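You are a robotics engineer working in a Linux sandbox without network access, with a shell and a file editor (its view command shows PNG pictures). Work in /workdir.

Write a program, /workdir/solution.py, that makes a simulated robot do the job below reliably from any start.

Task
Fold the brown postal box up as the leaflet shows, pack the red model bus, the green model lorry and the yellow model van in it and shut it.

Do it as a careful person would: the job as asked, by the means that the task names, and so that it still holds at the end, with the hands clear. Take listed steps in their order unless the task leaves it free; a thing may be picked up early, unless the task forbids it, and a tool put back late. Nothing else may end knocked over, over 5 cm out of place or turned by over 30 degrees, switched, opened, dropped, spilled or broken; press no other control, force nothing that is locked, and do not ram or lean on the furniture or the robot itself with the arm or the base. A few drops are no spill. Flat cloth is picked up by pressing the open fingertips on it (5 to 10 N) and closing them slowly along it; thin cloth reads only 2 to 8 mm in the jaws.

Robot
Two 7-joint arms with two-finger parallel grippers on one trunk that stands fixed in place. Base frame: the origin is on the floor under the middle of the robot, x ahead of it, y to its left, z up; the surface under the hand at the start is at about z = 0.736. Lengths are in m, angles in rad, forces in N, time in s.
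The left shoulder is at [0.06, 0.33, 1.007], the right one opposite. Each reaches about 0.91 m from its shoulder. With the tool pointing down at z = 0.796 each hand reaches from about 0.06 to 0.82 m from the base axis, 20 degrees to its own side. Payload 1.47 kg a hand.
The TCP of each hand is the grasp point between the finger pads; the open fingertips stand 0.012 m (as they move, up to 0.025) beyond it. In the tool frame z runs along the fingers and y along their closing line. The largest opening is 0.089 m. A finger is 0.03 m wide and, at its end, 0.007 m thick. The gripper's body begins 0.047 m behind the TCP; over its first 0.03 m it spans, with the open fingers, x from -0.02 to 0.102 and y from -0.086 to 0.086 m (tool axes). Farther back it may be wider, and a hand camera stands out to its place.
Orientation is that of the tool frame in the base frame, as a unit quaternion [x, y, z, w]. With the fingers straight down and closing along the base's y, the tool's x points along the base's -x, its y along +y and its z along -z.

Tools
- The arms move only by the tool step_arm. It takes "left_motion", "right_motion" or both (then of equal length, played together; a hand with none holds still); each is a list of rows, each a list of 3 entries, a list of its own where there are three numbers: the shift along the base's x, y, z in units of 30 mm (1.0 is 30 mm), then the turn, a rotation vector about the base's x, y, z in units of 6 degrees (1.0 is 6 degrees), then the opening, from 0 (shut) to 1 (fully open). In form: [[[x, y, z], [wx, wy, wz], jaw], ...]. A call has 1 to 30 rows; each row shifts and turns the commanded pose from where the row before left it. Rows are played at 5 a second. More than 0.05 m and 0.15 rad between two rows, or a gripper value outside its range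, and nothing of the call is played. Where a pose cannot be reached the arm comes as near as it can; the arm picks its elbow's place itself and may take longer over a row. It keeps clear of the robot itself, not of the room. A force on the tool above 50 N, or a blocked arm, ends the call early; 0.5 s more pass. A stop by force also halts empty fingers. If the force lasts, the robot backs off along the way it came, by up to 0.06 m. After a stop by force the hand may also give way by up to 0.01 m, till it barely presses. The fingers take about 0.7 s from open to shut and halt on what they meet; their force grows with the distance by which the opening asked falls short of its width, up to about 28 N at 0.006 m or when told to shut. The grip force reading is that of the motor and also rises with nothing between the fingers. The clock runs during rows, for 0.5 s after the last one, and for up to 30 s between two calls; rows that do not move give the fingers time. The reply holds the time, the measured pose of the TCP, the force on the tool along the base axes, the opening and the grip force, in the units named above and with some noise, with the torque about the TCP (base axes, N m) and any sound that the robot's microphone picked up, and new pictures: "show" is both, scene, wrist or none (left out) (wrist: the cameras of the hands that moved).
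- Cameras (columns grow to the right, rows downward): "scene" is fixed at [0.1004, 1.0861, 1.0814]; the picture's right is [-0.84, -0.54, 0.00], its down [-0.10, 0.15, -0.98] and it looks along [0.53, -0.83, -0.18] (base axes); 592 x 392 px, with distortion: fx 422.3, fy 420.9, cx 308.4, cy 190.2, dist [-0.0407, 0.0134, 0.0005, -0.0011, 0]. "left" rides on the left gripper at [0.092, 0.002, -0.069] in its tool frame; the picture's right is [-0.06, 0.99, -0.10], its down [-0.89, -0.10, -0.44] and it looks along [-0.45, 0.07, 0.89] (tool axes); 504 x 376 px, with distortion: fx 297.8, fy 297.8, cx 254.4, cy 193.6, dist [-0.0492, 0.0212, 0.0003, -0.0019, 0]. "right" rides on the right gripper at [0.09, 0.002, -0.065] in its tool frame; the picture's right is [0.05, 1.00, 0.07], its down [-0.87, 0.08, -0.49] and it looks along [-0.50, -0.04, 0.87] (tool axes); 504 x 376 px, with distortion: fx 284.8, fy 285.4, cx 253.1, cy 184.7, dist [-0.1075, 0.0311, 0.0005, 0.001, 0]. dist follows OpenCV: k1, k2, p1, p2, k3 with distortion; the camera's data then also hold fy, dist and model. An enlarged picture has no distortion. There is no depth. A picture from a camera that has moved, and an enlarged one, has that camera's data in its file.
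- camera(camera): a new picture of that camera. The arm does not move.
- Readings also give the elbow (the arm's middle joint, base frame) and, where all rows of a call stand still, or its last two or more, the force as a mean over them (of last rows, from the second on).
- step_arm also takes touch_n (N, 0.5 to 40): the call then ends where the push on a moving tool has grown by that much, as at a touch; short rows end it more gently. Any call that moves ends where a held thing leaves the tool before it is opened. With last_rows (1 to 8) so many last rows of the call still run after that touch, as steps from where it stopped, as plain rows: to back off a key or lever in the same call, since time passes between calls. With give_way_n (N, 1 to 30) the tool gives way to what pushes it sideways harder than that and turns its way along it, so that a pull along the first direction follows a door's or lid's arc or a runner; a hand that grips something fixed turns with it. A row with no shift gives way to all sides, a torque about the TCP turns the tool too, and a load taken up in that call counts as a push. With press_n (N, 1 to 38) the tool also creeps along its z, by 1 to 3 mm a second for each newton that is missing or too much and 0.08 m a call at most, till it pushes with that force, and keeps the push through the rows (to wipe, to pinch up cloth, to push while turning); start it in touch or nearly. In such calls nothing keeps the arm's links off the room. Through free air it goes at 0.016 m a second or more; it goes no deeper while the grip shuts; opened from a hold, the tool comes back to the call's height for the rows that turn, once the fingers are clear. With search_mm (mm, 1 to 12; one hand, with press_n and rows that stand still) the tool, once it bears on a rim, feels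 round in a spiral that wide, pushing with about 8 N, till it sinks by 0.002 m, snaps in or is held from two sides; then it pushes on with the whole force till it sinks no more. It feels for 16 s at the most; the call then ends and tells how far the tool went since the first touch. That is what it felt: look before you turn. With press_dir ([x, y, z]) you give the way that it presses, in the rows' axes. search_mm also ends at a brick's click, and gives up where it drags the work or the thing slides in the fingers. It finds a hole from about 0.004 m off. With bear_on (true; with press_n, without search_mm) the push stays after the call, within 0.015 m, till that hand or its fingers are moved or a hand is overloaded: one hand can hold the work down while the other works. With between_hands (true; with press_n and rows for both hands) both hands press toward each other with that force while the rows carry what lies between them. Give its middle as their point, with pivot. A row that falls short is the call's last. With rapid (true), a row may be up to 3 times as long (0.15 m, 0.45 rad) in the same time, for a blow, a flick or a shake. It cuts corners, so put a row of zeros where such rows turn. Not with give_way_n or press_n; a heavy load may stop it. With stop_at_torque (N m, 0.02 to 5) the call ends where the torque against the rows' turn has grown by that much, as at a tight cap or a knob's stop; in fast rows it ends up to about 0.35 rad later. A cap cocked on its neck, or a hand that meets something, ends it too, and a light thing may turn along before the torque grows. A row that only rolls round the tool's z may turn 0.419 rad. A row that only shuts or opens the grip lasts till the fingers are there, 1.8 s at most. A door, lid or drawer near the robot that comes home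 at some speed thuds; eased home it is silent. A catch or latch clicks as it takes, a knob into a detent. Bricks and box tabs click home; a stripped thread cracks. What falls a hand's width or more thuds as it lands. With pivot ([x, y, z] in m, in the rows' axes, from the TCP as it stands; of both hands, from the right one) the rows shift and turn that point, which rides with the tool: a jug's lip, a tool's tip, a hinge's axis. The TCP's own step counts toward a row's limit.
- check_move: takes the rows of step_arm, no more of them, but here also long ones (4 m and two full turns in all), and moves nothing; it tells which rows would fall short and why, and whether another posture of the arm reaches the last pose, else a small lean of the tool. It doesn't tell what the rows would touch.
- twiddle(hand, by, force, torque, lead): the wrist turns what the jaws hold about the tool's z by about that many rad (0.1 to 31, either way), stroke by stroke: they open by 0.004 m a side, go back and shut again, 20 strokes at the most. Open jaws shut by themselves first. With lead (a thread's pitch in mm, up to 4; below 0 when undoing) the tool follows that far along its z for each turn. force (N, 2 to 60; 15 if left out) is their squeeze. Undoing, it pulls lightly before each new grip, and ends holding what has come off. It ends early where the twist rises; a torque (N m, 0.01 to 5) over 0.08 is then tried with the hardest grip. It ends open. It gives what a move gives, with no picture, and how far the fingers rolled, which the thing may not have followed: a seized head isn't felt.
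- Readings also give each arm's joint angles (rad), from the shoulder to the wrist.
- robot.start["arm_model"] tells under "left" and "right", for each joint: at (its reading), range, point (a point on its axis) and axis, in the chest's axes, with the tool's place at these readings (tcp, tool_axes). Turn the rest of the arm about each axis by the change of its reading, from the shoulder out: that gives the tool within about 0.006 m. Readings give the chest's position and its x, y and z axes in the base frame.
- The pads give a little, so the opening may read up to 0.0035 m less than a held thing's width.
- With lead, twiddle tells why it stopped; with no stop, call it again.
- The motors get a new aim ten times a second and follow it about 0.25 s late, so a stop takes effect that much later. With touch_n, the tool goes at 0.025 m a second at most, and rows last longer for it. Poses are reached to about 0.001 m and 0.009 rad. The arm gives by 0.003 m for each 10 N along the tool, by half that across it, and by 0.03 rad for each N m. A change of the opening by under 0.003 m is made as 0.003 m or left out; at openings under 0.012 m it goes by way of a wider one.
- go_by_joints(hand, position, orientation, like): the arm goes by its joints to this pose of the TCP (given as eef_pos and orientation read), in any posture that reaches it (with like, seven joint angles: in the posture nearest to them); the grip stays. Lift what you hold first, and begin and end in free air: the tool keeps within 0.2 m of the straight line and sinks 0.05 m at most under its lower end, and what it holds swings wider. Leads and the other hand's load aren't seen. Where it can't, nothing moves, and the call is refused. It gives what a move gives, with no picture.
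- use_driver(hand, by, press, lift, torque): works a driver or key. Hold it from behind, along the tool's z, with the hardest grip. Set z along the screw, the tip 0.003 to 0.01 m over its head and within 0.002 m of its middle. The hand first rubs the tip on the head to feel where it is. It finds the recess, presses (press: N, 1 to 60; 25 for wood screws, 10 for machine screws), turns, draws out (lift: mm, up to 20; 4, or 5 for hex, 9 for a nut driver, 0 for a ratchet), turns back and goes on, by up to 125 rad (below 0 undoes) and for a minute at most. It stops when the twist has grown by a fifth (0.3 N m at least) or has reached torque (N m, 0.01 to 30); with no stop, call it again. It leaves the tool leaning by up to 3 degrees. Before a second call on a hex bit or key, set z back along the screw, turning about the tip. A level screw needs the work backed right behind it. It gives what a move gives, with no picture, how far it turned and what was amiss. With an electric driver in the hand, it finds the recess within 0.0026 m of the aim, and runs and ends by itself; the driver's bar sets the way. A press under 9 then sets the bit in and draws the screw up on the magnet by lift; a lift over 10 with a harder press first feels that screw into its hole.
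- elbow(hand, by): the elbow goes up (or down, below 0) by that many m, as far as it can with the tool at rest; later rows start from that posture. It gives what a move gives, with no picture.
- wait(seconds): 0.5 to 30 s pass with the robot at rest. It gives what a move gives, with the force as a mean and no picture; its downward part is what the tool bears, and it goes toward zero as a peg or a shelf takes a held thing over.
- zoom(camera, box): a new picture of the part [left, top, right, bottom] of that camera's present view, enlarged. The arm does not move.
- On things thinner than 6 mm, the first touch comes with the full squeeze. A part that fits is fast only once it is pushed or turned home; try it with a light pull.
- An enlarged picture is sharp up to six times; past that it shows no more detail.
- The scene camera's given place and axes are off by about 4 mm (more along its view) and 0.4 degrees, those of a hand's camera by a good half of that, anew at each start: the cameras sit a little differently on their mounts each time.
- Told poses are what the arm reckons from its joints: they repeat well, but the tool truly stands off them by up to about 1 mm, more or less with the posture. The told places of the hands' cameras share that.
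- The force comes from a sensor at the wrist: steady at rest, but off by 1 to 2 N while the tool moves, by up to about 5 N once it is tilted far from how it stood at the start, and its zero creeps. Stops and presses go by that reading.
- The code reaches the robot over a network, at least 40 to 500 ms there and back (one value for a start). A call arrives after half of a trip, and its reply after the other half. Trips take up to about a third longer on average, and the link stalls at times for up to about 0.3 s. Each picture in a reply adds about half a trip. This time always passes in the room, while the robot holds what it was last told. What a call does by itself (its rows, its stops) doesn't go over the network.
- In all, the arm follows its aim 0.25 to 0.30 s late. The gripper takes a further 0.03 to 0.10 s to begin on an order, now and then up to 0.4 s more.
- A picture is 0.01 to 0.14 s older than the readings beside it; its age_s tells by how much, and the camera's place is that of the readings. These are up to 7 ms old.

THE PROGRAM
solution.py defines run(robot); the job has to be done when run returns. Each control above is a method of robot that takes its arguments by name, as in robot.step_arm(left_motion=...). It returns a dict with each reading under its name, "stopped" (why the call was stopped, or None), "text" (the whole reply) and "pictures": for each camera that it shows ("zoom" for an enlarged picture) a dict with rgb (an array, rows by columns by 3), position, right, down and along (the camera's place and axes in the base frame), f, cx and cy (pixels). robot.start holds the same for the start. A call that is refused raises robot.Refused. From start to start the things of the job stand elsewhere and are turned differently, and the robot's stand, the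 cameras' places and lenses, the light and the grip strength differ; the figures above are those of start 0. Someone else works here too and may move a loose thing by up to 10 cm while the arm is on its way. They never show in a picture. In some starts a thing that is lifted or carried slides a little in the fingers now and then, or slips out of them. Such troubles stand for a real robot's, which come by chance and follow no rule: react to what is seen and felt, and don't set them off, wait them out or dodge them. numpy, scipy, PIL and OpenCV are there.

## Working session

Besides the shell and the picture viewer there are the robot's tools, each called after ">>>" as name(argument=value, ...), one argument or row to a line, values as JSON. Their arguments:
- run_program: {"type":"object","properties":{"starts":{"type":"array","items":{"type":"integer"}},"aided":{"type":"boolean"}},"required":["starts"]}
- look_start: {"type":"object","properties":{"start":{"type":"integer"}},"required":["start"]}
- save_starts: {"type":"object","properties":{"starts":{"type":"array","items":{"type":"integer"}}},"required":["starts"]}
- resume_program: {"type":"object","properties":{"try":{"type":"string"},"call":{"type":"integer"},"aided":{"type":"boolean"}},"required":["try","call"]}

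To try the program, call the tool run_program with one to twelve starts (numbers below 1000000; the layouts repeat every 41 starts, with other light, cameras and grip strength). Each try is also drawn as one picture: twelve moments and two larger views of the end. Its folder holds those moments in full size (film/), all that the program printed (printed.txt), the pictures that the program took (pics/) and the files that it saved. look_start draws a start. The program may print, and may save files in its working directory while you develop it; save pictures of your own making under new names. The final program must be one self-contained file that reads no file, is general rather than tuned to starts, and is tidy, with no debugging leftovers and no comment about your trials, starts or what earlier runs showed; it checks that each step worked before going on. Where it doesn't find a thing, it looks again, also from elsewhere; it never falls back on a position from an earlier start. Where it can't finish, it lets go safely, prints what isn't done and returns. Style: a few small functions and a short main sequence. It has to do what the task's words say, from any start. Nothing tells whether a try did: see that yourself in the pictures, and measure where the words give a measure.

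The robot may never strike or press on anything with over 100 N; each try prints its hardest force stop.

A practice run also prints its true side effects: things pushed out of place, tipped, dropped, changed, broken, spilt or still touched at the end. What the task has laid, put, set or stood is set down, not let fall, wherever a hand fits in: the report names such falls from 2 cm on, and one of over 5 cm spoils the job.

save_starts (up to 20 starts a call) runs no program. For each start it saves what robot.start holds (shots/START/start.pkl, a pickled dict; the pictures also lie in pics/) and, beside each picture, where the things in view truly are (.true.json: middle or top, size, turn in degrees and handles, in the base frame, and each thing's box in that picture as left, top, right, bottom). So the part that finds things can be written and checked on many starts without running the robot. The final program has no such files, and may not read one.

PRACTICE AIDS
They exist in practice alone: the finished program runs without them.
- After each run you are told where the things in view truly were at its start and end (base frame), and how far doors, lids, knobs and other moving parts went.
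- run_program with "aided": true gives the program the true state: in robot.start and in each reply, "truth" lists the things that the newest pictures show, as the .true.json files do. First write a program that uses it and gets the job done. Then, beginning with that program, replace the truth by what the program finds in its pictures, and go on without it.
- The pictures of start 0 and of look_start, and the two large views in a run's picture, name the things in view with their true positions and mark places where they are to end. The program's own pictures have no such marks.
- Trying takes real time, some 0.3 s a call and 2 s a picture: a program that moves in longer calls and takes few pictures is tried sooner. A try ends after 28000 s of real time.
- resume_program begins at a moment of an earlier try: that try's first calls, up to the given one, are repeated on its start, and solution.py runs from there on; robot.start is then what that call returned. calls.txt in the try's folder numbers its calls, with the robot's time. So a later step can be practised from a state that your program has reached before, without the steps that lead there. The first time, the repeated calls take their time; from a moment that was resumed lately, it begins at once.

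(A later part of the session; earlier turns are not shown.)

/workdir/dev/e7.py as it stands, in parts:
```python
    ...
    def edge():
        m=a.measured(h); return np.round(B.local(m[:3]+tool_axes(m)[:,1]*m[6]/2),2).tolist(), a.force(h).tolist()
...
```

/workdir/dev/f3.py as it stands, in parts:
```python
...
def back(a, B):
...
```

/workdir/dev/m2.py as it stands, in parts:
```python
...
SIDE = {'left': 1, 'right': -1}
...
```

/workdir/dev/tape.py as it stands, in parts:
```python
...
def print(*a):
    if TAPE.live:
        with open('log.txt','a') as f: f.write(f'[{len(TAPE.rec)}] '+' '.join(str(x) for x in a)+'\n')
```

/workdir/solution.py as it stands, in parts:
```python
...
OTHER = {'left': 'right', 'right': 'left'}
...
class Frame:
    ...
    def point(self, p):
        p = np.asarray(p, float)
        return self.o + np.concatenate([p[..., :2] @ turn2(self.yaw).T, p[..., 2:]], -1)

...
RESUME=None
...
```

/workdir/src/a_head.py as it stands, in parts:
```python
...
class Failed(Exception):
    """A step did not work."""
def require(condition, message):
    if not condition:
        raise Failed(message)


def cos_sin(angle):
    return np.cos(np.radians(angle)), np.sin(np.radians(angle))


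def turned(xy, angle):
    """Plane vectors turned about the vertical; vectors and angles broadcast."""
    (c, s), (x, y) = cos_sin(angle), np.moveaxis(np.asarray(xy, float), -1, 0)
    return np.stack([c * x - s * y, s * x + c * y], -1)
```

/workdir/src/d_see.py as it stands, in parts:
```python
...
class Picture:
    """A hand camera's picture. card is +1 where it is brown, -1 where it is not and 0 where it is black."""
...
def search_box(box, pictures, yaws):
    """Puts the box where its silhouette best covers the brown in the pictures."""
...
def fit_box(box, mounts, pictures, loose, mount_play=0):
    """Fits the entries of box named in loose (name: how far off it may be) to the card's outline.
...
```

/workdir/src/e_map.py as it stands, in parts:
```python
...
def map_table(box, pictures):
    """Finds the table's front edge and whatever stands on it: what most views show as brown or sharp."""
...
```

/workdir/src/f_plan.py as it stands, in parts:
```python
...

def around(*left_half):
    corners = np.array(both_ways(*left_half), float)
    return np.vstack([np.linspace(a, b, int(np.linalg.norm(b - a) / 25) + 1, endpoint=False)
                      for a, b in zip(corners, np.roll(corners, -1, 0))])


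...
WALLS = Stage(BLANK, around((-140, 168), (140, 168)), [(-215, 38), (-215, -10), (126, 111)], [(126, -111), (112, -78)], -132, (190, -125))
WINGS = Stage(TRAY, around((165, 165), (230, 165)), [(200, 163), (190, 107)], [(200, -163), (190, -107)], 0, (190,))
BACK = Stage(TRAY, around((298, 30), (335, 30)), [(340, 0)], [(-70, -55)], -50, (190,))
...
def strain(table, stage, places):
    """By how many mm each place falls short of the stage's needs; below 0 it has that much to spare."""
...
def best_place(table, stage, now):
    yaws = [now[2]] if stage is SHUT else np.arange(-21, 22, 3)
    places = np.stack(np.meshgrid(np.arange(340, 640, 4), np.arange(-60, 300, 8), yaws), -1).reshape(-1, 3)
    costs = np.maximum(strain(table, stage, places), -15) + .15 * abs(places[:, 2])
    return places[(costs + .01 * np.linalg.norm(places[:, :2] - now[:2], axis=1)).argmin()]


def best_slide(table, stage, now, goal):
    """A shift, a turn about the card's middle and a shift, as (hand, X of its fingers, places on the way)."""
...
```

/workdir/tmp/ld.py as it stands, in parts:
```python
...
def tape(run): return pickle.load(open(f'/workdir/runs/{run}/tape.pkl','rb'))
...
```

```bash
cd /workdir && cat > src/b_arms.py <<'E'
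# ---------------------------------------------------------------- the arms

def tool_axes(pose):
    lean = Rotation.from_rotvec([-pose[5], pose[4], 0], degrees=True)
    return (lean * Rotation.from_euler('z', pose[3], degrees=True)).as_matrix() * [-1, 1, -1]


def finger_reach(pose):
    """From the TCP to the fingertips, which swing on links."""
    return tool_axes(pose)[:, 2] * (np.sqrt(55 ** 2 - (pose[6] / 2 - 9) ** 2) - 30.2)


def shifted(pose, xy=(0, 0), z=0):
    return pose + [*xy, z, 0, 0, 0, 0]


def no_lower(pose, z):
    return shifted(pose, z=max(z - pose[2], 0))


class Arms:
    """Moves the hands through poses and keeps the newest readings."""

    def __init__(self, robot):
        self.robot, self.last = robot, robot.start
        self.aim = {hand: np.zeros(7) for hand in SIDE}
        self.aim = {hand: self.measured(hand) for hand in SIDE}
        self.mounts = {hand: np.zeros(6) for hand in SIDE}
        self.pressing, self.clicks = set(), 0

    def measured(self, hand):
        axes = Rotation.from_quat(self.last[f'{hand}_orientation']).as_matrix()
        up = -axes[:, 2]
        lean = up[:2] * np.degrees(np.arccos(min(up[2], 1))) / max(np.hypot(*up[:2]), 1e-9)
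        pose = np.array([0, 0, 0, self.aim[hand][3], *lean, self.last[f'{hand}_width'] * 1000])
        rest = tool_axes(pose).T @ axes
        pose[3] -= np.degrees(np.arctan2(rest[1, 0], rest[0, 0]))
        pose[:3] = np.array(self.last[f'{hand}_eef_pos']) * 1000 + finger_reach(pose)
        return pose

    def force(self, hand):
        return np.array(self.last[f'{hand}_ft_force'])

    def aim_here(self, hand):
        pose = self.measured(hand)
        aim = np.append(pose[:6], self.aim[hand][6])
        aim[:3] += finger_reach(aim) - finger_reach(pose)
        self.aim[hand] = aim

    def row(self, hand, pose):
        old, self.aim[hand] = self.aim[hand], pose
        shift = pose[:3] - finger_reach(pose) - old[:3] + finger_reach(old)
        turn = Rotation.from_matrix(tool_axes(pose) @ tool_axes(old).T).as_rotvec(degrees=True)
        return [(shift / 30).tolist(), (turn / 6).tolist(), float(np.clip(pose[6] / FULL_GAP, 0, 1))]

    def in_steps(self, ways, step):
        legs = max(map(len, ways.values()))
        corners = np.array([[self.aim[hand], *way, *[way[-1]] * (legs - len(way))] for hand, way in ways.items()])
        runs = []
        for a, b in zip(corners.swapaxes(0, 1), corners.swapaxes(0, 1)[1:]):
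            shift, turn, gap = (np.linalg.norm(part, axis=1).max() for part in np.split(b - a, (3, 6), 1))
            runs.append(np.linspace(a, b, int(np.ceil(max(1, shift / step, turn / 7.5, gap / min(20, 2 * step)))) + 1)[1:])
        return np.concatenate(runs)

    def move(self, ways, step=30, **options):
        """Takes the hands together through their poses, step mm a row. Returns False if a touch ended it."""
        poses = self.in_steps(ways, step)
        for _ in range(len(poses) // 30 + 5):
            rows = {f'{hand}_motion': [self.row(hand, pose) for pose in poses[:30, i]] for i, hand in enumerate(ways)}
            self.last = self.robot.step_arm(**rows, **options)
            self.clicks += str(self.last.get('heard')).count('click')
            stop, done = self.last['stopped'], 30
            if stop or 'out of reach' in self.last['text']:
                short = max(np.linalg.norm((self.measured(hand) - self.aim[hand])[:3]) for hand in ways)
                for hand in SIDE if stop else ways:
                    self.aim_here(hand)
                require(stop or short < 15, 'a pose is out of reach')
            if stop and 'as much as was asked' in stop:
                return False
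            if stop:
                require('left the tool' in stop, stop)
                done = int(re.search(r'\d+', stop).group()) - 1
            poses = poses[done:]
            if not len(poses):
                return True
        raise Failed('the arms keep stopping')

    def go(self, hand, *way, **options):
        return self.move({hand: way}, **options)

    def press(self, hand, force, xy=(0, 0), rows=3):
        """Presses straight down, and goes on pressing until the hand is moved."""
        self.go(hand, *[shifted(self.aim[hand], xy)] * rows, press_n=force, press_dir=[0, 0, -1], bear_on=True)
        self.pressing.add(hand)

    def ease_off(self, hand):
        pose = self.measured(hand)
        pose[[2, 6]] = self.aim[hand][[2, 6]]
        self.pressing.discard(hand)
        self.go(hand, shifted(pose, z=14), shifted(pose, z=30), step=8)
        self.aim_here(hand)

    def hop(self, z, goals):
        """Takes the hands up to the height z and across to above their goals."""
        for hand in self.pressing & set(goals):
            self.ease_off(hand)
        self.move({hand: [no_lower(self.aim[hand], z), no_lower(goal, z)] for hand, goal in goals.items()})

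    def untwist(self, hand):
        """Gives the arm its plain posture, elbow up, in which the wrist can turn a full round outward."""
        pose = self.aim[hand]
        x, y = pose[:2] - SHOULDER[hand]
        bearing = np.arctan2(y, x)
        like = [bearing, -.1, 0, 2, 0, 1.3, WRIST(hand, pose, bearing)]
        self.last = self.robot.go_by_joints(hand=hand, position=((pose[:3] - finger_reach(pose)) / 1000).tolist(),
                                            orientation=Rotation.from_matrix(tool_axes(pose)).as_quat().tolist(), like=like)

    def wait(self, seconds):
        self.last = self.robot.wait(seconds=seconds)

    def pictures(self, hands=SIDE):
        return [Picture(hand, self.robot.camera(camera=hand)['pictures'][hand]) for hand in hands]


E
python3 - <<'E'
import pickle,numpy as np
np.set_printoptions(precision=2,suppress=True,linewidth=200)
s,rec=pickle.load(open('/workdir/runs/036_start4/tape.pkl','rb'))
from scipy.spatial.transform import Rotation as R
for i in (0,1,10,16,30,45,58,66,70,85,100,112,130,140):
    r=rec[i][2]
    for h in ('left','right'):
        a=R.from_quat(r[h+'_orientation']).as_matrix()
        print(i,h,np.array(r[h+'_eef_pos']),round(np.degrees(np.arctan2(-a[1,0],-a[0,0]))),np.array(r[h+'_joint angles']),np.array(r[h+'_elbow']))
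for st in (0,39):
  s,rec=pickle.load(open(f'/workdir/runs/037_start{st}/tape.pkl','rb'))
  for r in rec[:4:3]:
    for h in ('left','right'): print(st,h,np.array(r[2][h+'_joint angles']),np.array(r[2][h+'_elbow']))
print({h:[(j['axis'],j['range']) for j in s['arm_model'][h]['joints']] if 'joints' in s['arm_model'][h] else s['arm_model'][h] for h in ('left',)})
E
```

```text
0 left [0.45 0.21 0.9 ] 147 [ 0.34 -0.14 -0.07  2.4   0.09  0.86 -0.36] [0.07 0.33 1.3 ]
0 right [0.48 0.   0.88] 145 [-0.15  0.34  0.81  2.03 -0.09  0.75  1.29] [ 0.2  -0.31  1.27]
1 left [0.46 0.24 0.78] -178 [ 0.27  0.15 -0.08  2.47  0.24  0.5   0.02] [0.15 0.31 1.29]
1 right [0.47 0.07 0.78] 93 [ 0.22  0.58  0.53  1.99 -0.12  0.47  2.27] [ 0.25 -0.26  1.23]
10 left [0.34 0.28 0.77] -177 [ 0.28 -0.16 -0.12  2.9  -0.06  0.41  0.26] [0.07 0.33 1.3 ]
10 right [0.47 0.07 0.77] 93 [ 0.24  0.6   0.5   2.01 -0.13  0.41  2.28] [ 0.25 -0.26  1.22]
16 left [0.56 0.19 0.76] -177 [ 0.34  0.47 -0.06  2.05  0.04  0.63  0.3 ] [0.23 0.27 1.24]
16 right [0.47 0.07 0.78] 93 [ 0.24  0.56  0.5   2.02 -0.11  0.43  2.27] [ 0.24 -0.26  1.23]
30 left [0.47 0.16 0.77] -87 [ 0.4   0.25 -0.05  2.41  0.66  0.44  1.38] [0.17 0.28 1.28]
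30 right [ 0.6  -0.05  0.77] -177 [ 0.02  0.8   0.58  1.6  -0.52  0.91  0.73] [ 0.3  -0.3   1.18]
45 left [0.41 0.12 0.85] -88 [-0.48  0.31  0.99  2.16 -0.11  1.08  2.2 ] [0.18 0.34 1.28]
45 right [0.51 0.09 0.77] -177 [ 0.3   1.04  0.65  1.19 -0.38  1.27  0.84] [ 0.31 -0.22  1.12]
58 left [0.4  0.15 0.79] -87 [-0.45  0.15  0.91  2.53 -0.24  0.53  2.29] [0.15 0.32 1.29]
58 right [0.41 0.05 0.82] -177 [-0.18  0.43  0.93  2.27 -0.15  0.39  0.74] [ 0.22 -0.32  1.26]
66 left [0.47 0.21 0.92] -177 [-0.37 -0.12  0.63  2.29  0.09  0.94  0.26] [0.08 0.3  1.3 ]
66 right [0.47 0.1  0.77] 93 [ 0.33  0.68  0.5   1.81 -0.3   0.62  2.46] [ 0.26 -0.24  1.21]
70 left [0.62 0.24 0.78] -178 [-0.32  0.61  0.5   1.86 -0.26  0.74  0.34] [0.26 0.37 1.22]
70 right [0.61 0.09 0.77] 92 [ 0.24  0.96  0.5   1.35 -0.23  0.75  2.2 ] [ 0.31 -0.24  1.14]
85 left [0.61 0.16 0.77] -88 [-0.07  0.6   0.33  1.9   0.14  0.59  1.69] [0.27 0.33 1.22]
85 right [0.63 0.02 0.77] -178 [ 0.11  1.    0.65  1.3  -0.56  0.98  0.78] [ 0.32 -0.27  1.13]
100 left [0.65 0.13 0.81] -88 [ 0.22  1.22  0.2   0.57 -0.06  1.72  1.94] [0.34 0.26 1.06]
100 right [0.38 0.11 0.77] 1 [-0.14  0.9   1.12  2.07 -1.27  0.74 -1.44] [ 0.31 -0.32  1.17]
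112 left [0.51 0.32 1.01] -88 [ 0.16 -0.1  -0.13  2.04 -0.02  1.2   1.64] [0.08 0.33 1.3 ]
112 right [0.38 0.11 0.78] 2 [-0.15  0.87  1.15  2.08 -1.24  0.75 -1.46] [ 0.3  -0.32  1.18]
130 left [0.51 0.32 1.01] -88 [ 0.16 -0.1  -0.13  2.04 -0.02  1.2   1.64] [0.08 0.33 1.3 ]
130 right [0.35 0.04 0.82] -178 [-0.2   0.25  1.06  2.54  0.3   0.11  0.47] [ 0.16 -0.3   1.29]
140 left [0.38 0.13 0.87] -88 [0.41 0.11 0.04 2.17 0.2  1.23 1.96] [0.14 0.29 1.29]
140 right [0.55 0.13 0.82] -176 [-2.24 -1.23  2.36  0.7   1.03  1.66  0.36] [ 0.27 -0.13  1.07]
0 left [ 1.29 -0.26 -0.93  2.02 -0.22  1.29 -2.7 ] [0.09 0.39 1.3 ]
0 right [ 1.8  -0.46 -1.23  1.97 -0.44  1.36 -2.44] [ 0.13 -0.43  1.28]
0 left [ 0.69 -0.17 -0.4   2.03 -0.07  1.26  1.88] [0.07 0.35 1.3 ]
0 right [ 1.09 -0.15 -0.7   1.99 -0.1   1.26  2.  ] [ 0.09 -0.35  1.3 ]
39 left [ 0.26 -0.15  0.    2.03  0.    1.26 -2.89] [0.07 0.33 1.31]
39 right [-1.26 -0.68  1.25  1.95  0.64  1.47  2.97] [ 0.06 -0.15  1.25]
39 left [ 0.2  -0.15  0.06  2.03  0.01  1.26 -1.99] [0.07 0.33 1.31]
39 right [-2.06 -1.79  0.59  1.84  1.56  2.57  3.06] [ 0.23 -0.08  0.98]
{'left': {'at': [0.47298, 0.13107, 0.2166, 1.73049, -0.02932, 1.28282, -2.44556], 'range': [[-3.05433, 3.05433], [-2.02458, 2.05949], [-3.05433, 3.05433], [-0.05236, 3.15905], [-3.05433, 3.05433], [-1.65806, 3.10669], [-3.05433, 3.05433]], 'point': [[0.06, 0.33, 0.0], [0.06, 0.33, 0.0], [0.0941, 0.3126, 0.2905], [0.1342, 0.2794, 0.2838], [0.4045, 0.0564, 0.2609], [0.4045, 0.0564, 0.2609], [0.4629, 0.0077, 0.164]], 'axis': [[0.0, 0.0, -1.0], [0.4555, 0.8902, 0.0], [-0.1163, 0.0595, -0.9914], [0.6345, 0.7724, -0.0281], [-0.7359, 0.6148, 0.2836], [0.6412, 0.7674, 0.0], [-0.0003, 0.0002, 1.0]], 'slides': [False, False, False, False, False, False, False], 'tcp': [0.4629, 0.0077, 0.0142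], 'tool_axes': [[-1.0, 0.0, -0.0003], [0.0, 1.0, -0.0002], [0.0003, -0.0002, -1.0]]}}
```

```bash
cd /workdir && python3 - <<'E'
p='src/b_arms.py'; s=open(p).read()
a=s.index('    def untwist'); b=s.index('    def wait')
s=s[:a]+'''    def untwist(self, hand, pose):
        """Goes to the pose in the arm's plain posture, in which the wrist can turn a full round outward."""
        x, y = pose[:2] - SHOULDER[hand]
        swing = -SIDE[hand] * np.arctan2(y, x)
        self.last = self.robot.go_by_joints(
            hand=hand, position=((pose[:3] - finger_reach(pose)) / 1000).tolist(),
            orientation=Rotation.from_matrix(tool_axes(pose)).as_quat().tolist(),
            like=[swing, -.1, 0, 2, 0, 1.3, swing + np.radians(SIDE[hand] * pose[3] - 180)])
        self.aim[hand] = pose

'''+s[b:]
open(p,'w').write(s)
p='src/f_plan.py'; s=open(p).read()
s=s.replace('''    return np.vstack([np.linspace(a, b, int(np.linalg.norm(b - a) / 25) + 1, endpoint=False)
                      for a, b in zip(corners, np.roll(corners, -1, 0))])
''','''    rim = np.vstack([np.linspace(a, b, int(np.linalg.norm(b - a) / 25) + 1, endpoint=False)
                     for a, b in zip(corners, np.roll(corners, -1, 0))])
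    return np.vstack([rim, (rim[::3] + rim.mean(0)) / 2])
''').replace('def around(*left_half):\n','def around(*left_half):\n    """Points on and in a symmetrical outline."""\n')
s=s.replace("costs = np.maximum(strain(table, stage, places), -15) + .15 * abs(places[:, 2])","short = strain(table, stage, places)\n    costs = np.maximum(short, 0) + .4 * np.maximum(short, -15) + .3 * abs(places[:, 2])")
open(p,'w').write(s)
E
cat > src/g_look.py <<'E'
# ---------------------------------------------------------------- finding the box and making room

def place_of(box):
    return np.array([box['x'], box['y'], box['yaw']])


def parked(hand):
    return np.array([350, 300 * SIDE[hand], 1000, 180 * SIDE[hand], 0, 0, FULL_GAP])


def survey(arms):
    """Looks all round, finds the flat blank, feels its height, calibrates the cameras on it and maps the table."""
    for y in (20, 70, -20):
        views = [{hand: [np.array([430 + 70 * cos_sin(yaw)[0], y + 200 * s, 1015, yaw * s, 0, 0, FULL_GAP])] * 2
                  for hand, s in SIDE.items()} for yaw in (0, 90, 180, 270)]
        pictures = []
        for hand in sorted(SIDE, key=lambda hand: SIDE[hand] * arms.aim[hand][1]):
            arms.untwist(hand, views[0][hand][0])
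        for view in views:
            arms.move(view)
            pictures += arms.pictures()
        box = Box(dict.fromkeys(PANELS, 0), x=480, y=100, z=740, yaw=0)
        search_box(box, pictures, range(-180, 180, 4))
        if fit_box(box, arms.mounts, pictures, dict(x=20, y=20, z=20, yaw=5)) < .3:
            continue
        arms.hop(box['z'] + 95, {'left': box.pose([0, 0, 20], 180 - box['yaw']), 'right': parked('right')})
        arms.go('left', box.pose([0, 0, 20], 180 - box['yaw']))
        require(not arms.go('left', shifted(arms.aim['left'], z=-36), step=2, touch_n=3), 'the table is not felt')
        box['z'] = arms.measured('left')[2] - 3
        arms.go('left', shifted(arms.aim['left'], z=100), parked('left'))
        if fit_box(box, arms.mounts, pictures, dict(x=20, y=20, yaw=5), mount_play=True) > .8:
            return box, map_table(box, pictures)
    raise Failed('the flat box is not found')


def look(arms, box, *panels):
    """Finds the box from above, also if it was moved, and measures the creases of the given panels."""
    for aside in (0, 60, -60):
        x, y = np.clip(box.point([40, 0, 0])[:2], (420, -30), (520, 150)) + (aside / 2, aside)
        view = {hand: np.array([x, y + 120 * s, box['z'] + 240, 270 * s, 0, 0, FULL_GAP]) for hand, s in SIDE.items()}
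        arms.hop(box['z'] + 200, view)
        for hand in SIDE:
            if abs(arms.last[f'{hand}_joint angles'][2]) > 1:
                arms.untwist(hand, view[hand])
        pictures = arms.pictures()
        for search in (False, True):
            fits = []
            for share in (1, .6, 0) if panels else (1,):
                guess = Box(box, **{panel: share * box[panel] for panel in panels})
                if search:
                    search_box(guess, pictures, box['yaw'] + np.arange(-60, 61, 4))
                fits.append((fit_box(guess, arms.mounts, pictures, dict(dict.fromkeys(panels, 20), x=10, y=10, yaw=4)), guess))
            agreed, guess = max(fits, key=lambda fit: fit[0])
            if agreed > .7:
                box.update(guess)
                return pictures
    raise Failed('the box is not found')


def glance(arms, box):
    """Corrects the box's place by what the hands see from where they are."""
    guess = Box(box)
    if fit_box(guess, arms.mounts, arms.pictures(), dict(x=2, y=2, yaw=.7)) > .5:
        box.update(guess)


def approach(arms, box, goals, height=95):
    arms.hop(box['z'] + height, goals)
    glance(arms, box)
    arms.move({hand: [goal] for hand, goal in goals.items()})


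def slide(arms, box, hand, handle, way):
    """Presses two fingertips on the card at X = handle and takes it through the places of the way."""
    s = SIDE[hand]
    yaw, gap = s * (90 if s * box['yaw'] > 40 else 270), {190: 84, -125: 56, 0: 40}[handle]
    poses = [Frame(x=x, y=y, z=box['z'], yaw=turn).pose([handle, 0, -1], yaw, gap=gap) for x, y, turn in way[::3]]
    approach(arms, box, {hand: shifted(poses[0], z=16), OTHER[hand]: parked(OTHER[hand])})
    arms.go(hand, poses[0], poses[0], step=5)
    arms.go(hand, *poses, poses[-1], shifted(poses[-1], z=10), shifted(poses[-1], z=30), step=10)


def make_room(arms, box, table, stage):
    """Slides the card to where both hands reach it and nothing is in their way."""
    for _ in range(4):
        now = place_of(box)
        goal = best_place(table, stage, now)
        if strain(table, stage, now) <= max(0, strain(table, stage, goal) + 5):
            return
        slide(arms, box, *best_slide(table, stage, now, goal))
        look(arms, box)
    require(strain(table, stage, place_of(box)) < 30, 'the box does not slide to where it can be folded')


E
cat > src/h_fold.py <<'E'
# ---------------------------------------------------------------- folding

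class Crease:
    """Poses for a hand that closes across a panel's crease, at the given place along it."""

    def __init__(self, box, panel, along, yaw):
        hinge = np.array(PANELS[panel][1], float)
        self.box, self.out, self.yaw = box, np.sign(hinge), yaw
        self.point = np.where(hinge, hinge, along)

    def at(self, out, z, lean=6, gap=44):
        """The outer fingertip stands that far outside the crease, and the hand leans outward."""
        return self.box.pose([*(self.point + self.out * out), z], self.yaw, self.out * lean, gap, self.out)


def pin(arms, box, hand, force, against):
    """Holds the card down, braced with a sideways force against what the other hand will do."""
    touch = shifted(arms.aim[hand], z=box['z'] + 6 - arms.aim[hand][2])
    arms.go(hand, touch, shifted(touch, (SHOULDER[hand] - touch[:2]) * force / 2500, -force / 2.4), step=5)
    for _ in range(2):
        arms.press(hand, force, .6 * (arms.force(hand)[:2] + turned(against, box['yaw'])))
    glance(arms, box)


def feel_edge(arms, hand, crease, length, push):
    """Pushes the outer fingertip against the flat panel's edge. Returns the edge's offset and the arm's give."""
    out = turned(crease.out, crease.box['yaw'])
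    arms.aim_here(hand)
    arms.go(hand, crease.at(length + 7, 6), *[crease.at(length + 7, -1)] * 2, crease.at(length - 9, -1), step=4)
    depth = 9
    for _ in range(3):
        missing = push - arms.force(hand) @ [*out, -.4]
        if missing < 1.5:
            break
        depth += min(missing, 5)
        arms.go(hand, crease.at(length - depth, -1), step=3)
    now = arms.measured(hand) - arms.aim[hand]
    give = now[:2] @ out + now[6] / 2
    return np.clip(give - depth, -4, 4), give


def overfold(arms, hand, crease, length, angle, push=11, seconds=5):
    """Carries the panel's edge round its crease to the angle, holds it there and lets it spring back."""
    offset, give = feel_edge(arms, hand, crease, length, push)

    def arc(turn):
        c, s = cos_sin(turn)
        return crease.at(offset + (length - np.interp(turn, [35, 70], [give, 8])) * c + s, 1 + (length - 2.5) * s - c,
                         np.interp(turn, [60, 150], [6, 28]), np.interp(turn, [60, 130], [44, 20]))

    arms.go(hand, *map(arc, [*range(5, 46, 5), *np.linspace(51, angle, int((angle - 45) / 7))]), step=7)
    arms.wait(seconds)
    arms.go(hand, arc(125), crease.at(0, length - 8, 15, 30), crease.at(30, length - 5, 6, 60), step=10)


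def fold_side(arms, box, hand):
    s, crease = SIDE[hand], Crease(box, f'{hand} side', 0, SIDE[hand] * 180)
    approach(arms, box, {hand: crease.at(59, 15), OTHER[hand]: box.pose([0, -s * 38, 18], -s * 270, (0, -s * 16), 60)})
    pin(arms, box, OTHER[hand], 28, (0, 4 * s))
    overfold(arms, hand, crease, 50.5, 160)
    box[f'{hand} side'] = 87


def fold_ears(arms, box, hand):
    """Sweeps each ear inward and pinches it against its side."""
    s = SIDE[hand]
    for end, name in ((-1, 'front'), (1, 'back')):
        def finger(x, y, gap, pad):
            return box.pose([end * x, s * y, 9], s * 180, gap=gap, pad=(0, s * pad))

        if end < 0:
            approach(arms, box, {hand: finger(120, 142, 62, -1), OTHER[hand]: box.pose([0, -s * 38, 18], -s * 270, (0, -s * 16), 60)})
            pin(arms, box, OTHER[hand], 22, (0, 0))
        else:
            arms.hop(box['z'] + 75, {hand: finger(120, 142, 62, -1)})
            arms.go(hand, finger(120, 142, 62, -1))
        sweep = [finger(84.2 + 42 * c, 86.5 - 42 * n + 8 * max(c, 0), 62, -1) for c, n in map(cos_sin, (0, 30, 60, 90, 110, 130))]
        arms.go(hand, *sweep, *[finger(46, 88, 17, 1)] * 2, step=9)
        arms.go(hand, finger(90, 112, 88, 1), step=12)
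        box[f'{hand} {name} ear'] = 85


def raise_inner_wall(arms, box):
    crease = Crease(box, 'inner wall', -10, 270)
    approach(arms, box, {'left': crease.at(57, 15), 'right': box.pose([35, -20, 18], -215, (16.4, -11.5), 40)})
    pin(arms, box, 'right', 30, (-5, 0))
    overfold(arms, 'left', crease, 47.5, 160, push=13, seconds=3)
    box['inner wall'] = 85


def raise_front_wall(arms, box):
    """Grips the upright inner wall and stands the front wall up by it."""
    crease = Crease(box, 'front wall', 10, 270)
    glance(arms, box)
    arms.go('left', crease.at(78, 25, 0, 50), *[crease.at(57.5, 25, 0, 0)] * 2, step=8)
    require(arms.measured('left')[6] > 1, 'the inner wall is not gripped')

    def carried(turn):
        (c, s), (lean_c, lean_s) = cos_sin(turn), cos_sin(turn / 5)
        return crease.at(57 * c - 23 * lean_s, 2 + 23 * lean_c + 56 * s, -turn / 5, 0)

    arms.go('left', *map(carried, range(8, 89, 8)), step=9)
    arms.go('left', crease.at(10, 80, -10, 50), crease.at(50, 70, 10, 80), crease.at(50, 36, 20, 80), step=12)


def lock_inner_wall(arms, box):
    """Rolls the inner wall down over the ears and pinches it home while the other hand presses from above."""
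    crease = Crease(box, 'front wall', 38, 270)
    arms.go('left', crease.at(50, 36, 20, 80), step=15)
    roll = ((32, 38, 22, 80), (16, 47, 30, 80), (3.5, 51, 38, 80), (3, 51, 38, 48), (2.5, 48, 12, 44), (2.5, 37, 2, 42), (2.5, 27, 2, 36))
    arms.go('left', *(crease.at(*pose) for pose in roll), step=7)
    arms.clicks = 0
    arms.go('left', crease.at(2, 21, 2, 24), *[crease.at(1.5, 16, 0, 12)] * 2, step=4)
    top = box.pose([-66, -55, 58], -180, (0, -20))
    arms.hop(box['z'] + 85, {'right': top})
    arms.go('right', top, step=6)
    for force in (30, 30, 36, 36):
        arms.press('right', force, rows=8)
    arms.go('left', *[crease.at(-3.5, 16, 0, 0)] * 2, step=4)
    arms.go('left', crease.at(18, 16, 0, 50), step=8)
    require(arms.clicks >= 2, 'the tabs do not click home')
    box.update({panel: 90 for panel in PANELS if re.search('side|front|top|inner', panel)})


def crease_wing(arms, box, hand):
    s, crease = SIDE[hand], Crease(box, f'{hand} wing', 205, SIDE[hand] * 180)
    approach(arms, box, {hand: crease.at(52, 15), OTHER[hand]: box.pose([195, -s * 30, 18], -s * 270, (0, -s * 16), 60)})
    pin(arms, box, OTHER[hand], 26, (0, 4 * s))
    overfold(arms, hand, crease, 43, 168)
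    box[f'{hand} wing'] = 95


def crease_flap(arms, box):
    crease = Crease(box, 'flap', 0, 270)
    approach(arms, box, {'left': crease.at(51, 15), 'right': box.pose([-30, -5, 18], -15, (-8, -10))})
    pin(arms, box, 'right', 28, (4, 0))
    overfold(arms, 'left', crease, 42.3, 138, push=10, seconds=4)
    box['flap'] = 65


def raise_back_wall(arms, box):
    """Grips the flap and lifts the lid by it until the back wall stands upright."""
    flap, crease = Crease(box, 'flap', 0, 270), Crease(box, 'back wall', 0, 270)
    glance(arms, box)
    arms.go('left', flap.at(32, 20, 6, 60), *[flap.at(0, 24, 0, 0)] * 2, step=8)
    require(arms.measured('left')[6] > 1, 'the flap is not gripped')

    def carried(turn):
        (c, s), (lean_c, lean_s) = cos_sin(turn), cos_sin(turn / 3)
        return crease.at(184.2 * c - 22.5 * lean_s, 1.5 + 22.5 * lean_c + 184.2 * s, -turn / 3, 0)

    arms.go('left', *map(carried, range(5, 91, 5)), step=20)
    arms.wait(4)
    arms.go('left', crease.at(20, 210, -10, 60), crease.at(40, 240, 0, 60), step=12)
    box['back wall'] = 35


E
cat > src/z_main.py <<'E'
def run(robot):
    arms = Arms(robot)
    box, table = survey(arms)
    make_room(arms, box, table, WALLS)
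    for hand in SIDE:
        fold_side(arms, box, hand)
        look(arms, box, f'{hand} side')
    for hand in SIDE:
        fold_ears(arms, box, hand)
        look(arms, box, f'{hand} front ear', f'{hand} back ear')
    raise_inner_wall(arms, box)
    raise_front_wall(arms, box)
    lock_inner_wall(arms, box)
    look(arms, box)
    make_room(arms, box, table, WINGS)
    for hand in SIDE:
        crease_wing(arms, box, hand)
        look(arms, box, f'{hand} wing')
    make_room(arms, box, table, BACK)
    crease_flap(arms, box)
    raise_back_wall(arms, box)
    look(arms, box, 'back wall', 'lid', 'flap')
E
cat > dev/hook.py <<'E'

# ===== development hook: logs truth, optionally repairs vision by it
PB = 'brown postal box'
SH={'left side':'LS','right side':'RS','left front ear':'LFE','right front ear':'RFE','left back ear':'LBE','right back ear':'RBE','front wall':'FW','wall top':'WT','inner wall':'IW','back wall':'BW','lid':'LID','flap':'FL','left wing':'LW','right wing':'RW'}
TN={'flap':'lid flap','left wing':'left lid wing','right wing':'right lid wing'}
def things_of(rec):
    T = {}
    for r in rec[-2:] if rec[-1][0] == 'camera' else rec[-1:]:
        T.update({t['name']: t for t in r[2].get('truth', [])})
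    return T
def truebox(T):
    M={'':(0,0),' back wall':(71.5,0),' front wall':(-71.5,0),' left side':(0,86.5),' right side':(0,-86.5)}
    out = {k: T[PB+' '+TN.get(k,k)]['now'] for k in SH if PB+' '+TN.get(k,k) in T}
    a=np.array([M[k] for k in M if PB+k in T]); b=np.array([T[PB+k].get('pivot',T[PB+k]['centre'])[:2] for k in M if PB+k in T])*1000
    if len(a) > 1:
        A=a-a.mean(0);B=b-b.mean(0); th=np.degrees(np.arctan2((A[:,0]*B[:,1]-A[:,1]*B[:,0]).sum(),(A*B).sum()))
        c=b.mean(0)-turned(a.mean(0),th); out.update(x=c[0],y=c[1],yaw=th)
    if PB in T: out['z']=T[PB]['centre'][2]*1000-1.5
    return out
def versus(box, tag, keys=()):
    t = truebox(things_of(TAPE.rec)); o = tag
    if 'x' in t:
        e = [*turned([box['x']-t['x'], box['y']-t['y']], -t['yaw']), (box['yaw']-t['yaw']+180)%360-180]
        o += f" at {t['x']:.0f},{t['y']:.0f},{t['yaw']:.0f} e {e[0]:.1f},{e[1]:.1f},{e[2]:.1f}"
    else: e = [0, 0, 0]; o += f" seen {box['x']:.0f},{box['y']:.0f},{box['yaw']:.0f}"
    o += ''.join(f" {SH[k]} {box[k]:.0f}/{t.get(k, np.nan):.0f}" for k in SH if k in keys or abs(box[k]-t.get(k,box[k])) > 7)
    if REPAIR and max(map(abs, e)) > 3: box.update({k: t[k] for k in ('x','y','yaw')}); o += ' REPAIRED'
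    print(o); return t
Q = []
def wrap(name, after=None, before=None):
    f = globals()[name]
    def g(*a, **k):
        if before: before(*a, **k)
        r = f(*a, **k)
        if after: after(r, *a, **k)
        return r
    globals()[name] = g
def mark(kind):
    def m(arms, box, *p, **k): Q.clear(); TAPE.marks.append([kind, dict(box), p, dict(arms.mounts), len(TAPE.rec)])
    return m
wrap('fit_box', lambda r, *a, **k: Q.append(r))
wrap('glance', lambda r, arms, box, *a: versus(box, f'  glance {Q[-1]:.2f}'), mark('glance'))
_look = look
def look(arms, box, *p, **k):
    mark('look')(arms, box, *p); r = None
    try: r = _look(arms, box, *p, **k)
    except Failed as e:
        print('LOOK FAILED', e)
        if not REPAIR: raise
        box.update({k: v for k, v in truebox(things_of(TAPE.rec)).items() if k != 'z'})
    versus(box, f'look {max(Q+[0]):.2f}x{len(Q)}', p); return r
def _sv(r, arms):
    t = truebox({t['name']: t for c in TAPE.rec for t in c[2].get('truth', [])})
    print(f"survey {Q[-1]:.2f} dz {r[0]['z']-t.get('z',np.nan):.1f} edge {r[1].edge[0]} at", place_of(r[0]).round()); TAPE.table = (r[1].edge, r[1].room)
wrap('survey', _sv)
wrap('best_slide', lambda r, table, stage, now, goal: print('slide', r[0], r[1], goal.round(), 'strain', strain(table, stage, now).round(), strain(table, stage, goal).round()))
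wrap('feel_edge', lambda r, *a: print('  edge', np.round(r, 1)))

import pickle, traceback, builtins
class Tape:
    def __init__(s, robot, resume=None):
        s.robot = robot; s.Refused = robot.Refused; s.rec = []; s.old = []; s.start = robot.start; s.marks = []; s.table = None
        if resume:
            s.start, rec = pickle.load(open(f'/workdir/runs/{resume[0]}/tape.pkl', 'rb')); s.old = rec[:resume[1]]
    @property
    def live(s): return len(s.rec) >= len(s.old)
    def __getattr__(s, name):
        def call(**kw):
            if len(s.rec) < len(s.old):
                n, k, r = s.old[len(s.rec)]
                assert n == name, (len(s.rec), n, name)
                for m in ('left_motion', 'right_motion'):
                    if m in k or m in kw:
                        a = np.array([[*x[0], *x[1], x[2]] for x in k[m]]); c = np.array([[*x[0], *x[1], x[2]] for x in kw[m]])
                        assert a.shape == c.shape and abs(a - c).max() < .02, ('tape differs at call', len(s.rec) + 1)
            else:
                r = getattr(s.robot, name)(**kw)
            r['where'] = '>'.join(f.name for f in traceback.extract_stack() if f.name in WHERE)
            s.rec.append((name, kw, r))
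            for l in r['text'].split('\n'):
                if name != 'camera' and not l.startswith(('clock','left_','right_','chest','left joints','right joints')) and 'changed by as' not in l and 'left the tool' not in l: print('   !', r['where'], l[:150])
            return r
        return call
WHERE = {k for k, v in list(globals().items()) if callable(v)} - {'run', 'g', 'call'}
_run = run
def run(robot):
    global TAPE
    TAPE = t = Tape(robot, RESUME)
    try:
        _run(t)
    except Failed as e:
        t.old = []; print('FAILED', e, t.rec[-1][2]['where'])
    except Exception:
        t.old = []; print(traceback.format_exc()[-1200:])
    print('end', t.rec[-1][2].get('clock'), {SH.get(k, k): round(v) for k, v in truebox(things_of(t.rec)).items()})
    pickle.dump((t.start, t.rec), open('tape.pkl', 'wb')); pickle.dump((t.marks, t.table), open('marks.pkl', 'wb'))
def print(*a):
    if TAPE.live:
        with open('log.txt','a') as f: f.write(f'[{len(TAPE.rec)}] '+' '.join(str(x) for x in a)+'\n')
E
cat > mk2 <<'E'
#!/bin/bash
# usage: mk2 final | mk2 REPAIR(0/1) [run call]
cd /workdir; cat src/*.py > solution.py
if [ "$1" != final ]; then
echo "REPAIR=$1" >> solution.py
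if [ -n "$2" ]; then echo "RESUME=('$2',$3)" >> solution.py; else echo "RESUME=None" >> solution.py; fi
cat dev/hook.py >> solution.py; fi; python3 -m py_compile solution.py; python3 -c "import solution"
E
chmod +x mk2; ./mk2 1; df -h /workdir | tail -1; nproc
```

```text
/dev/vda        252G  2.0G   80G   3% /
2
```

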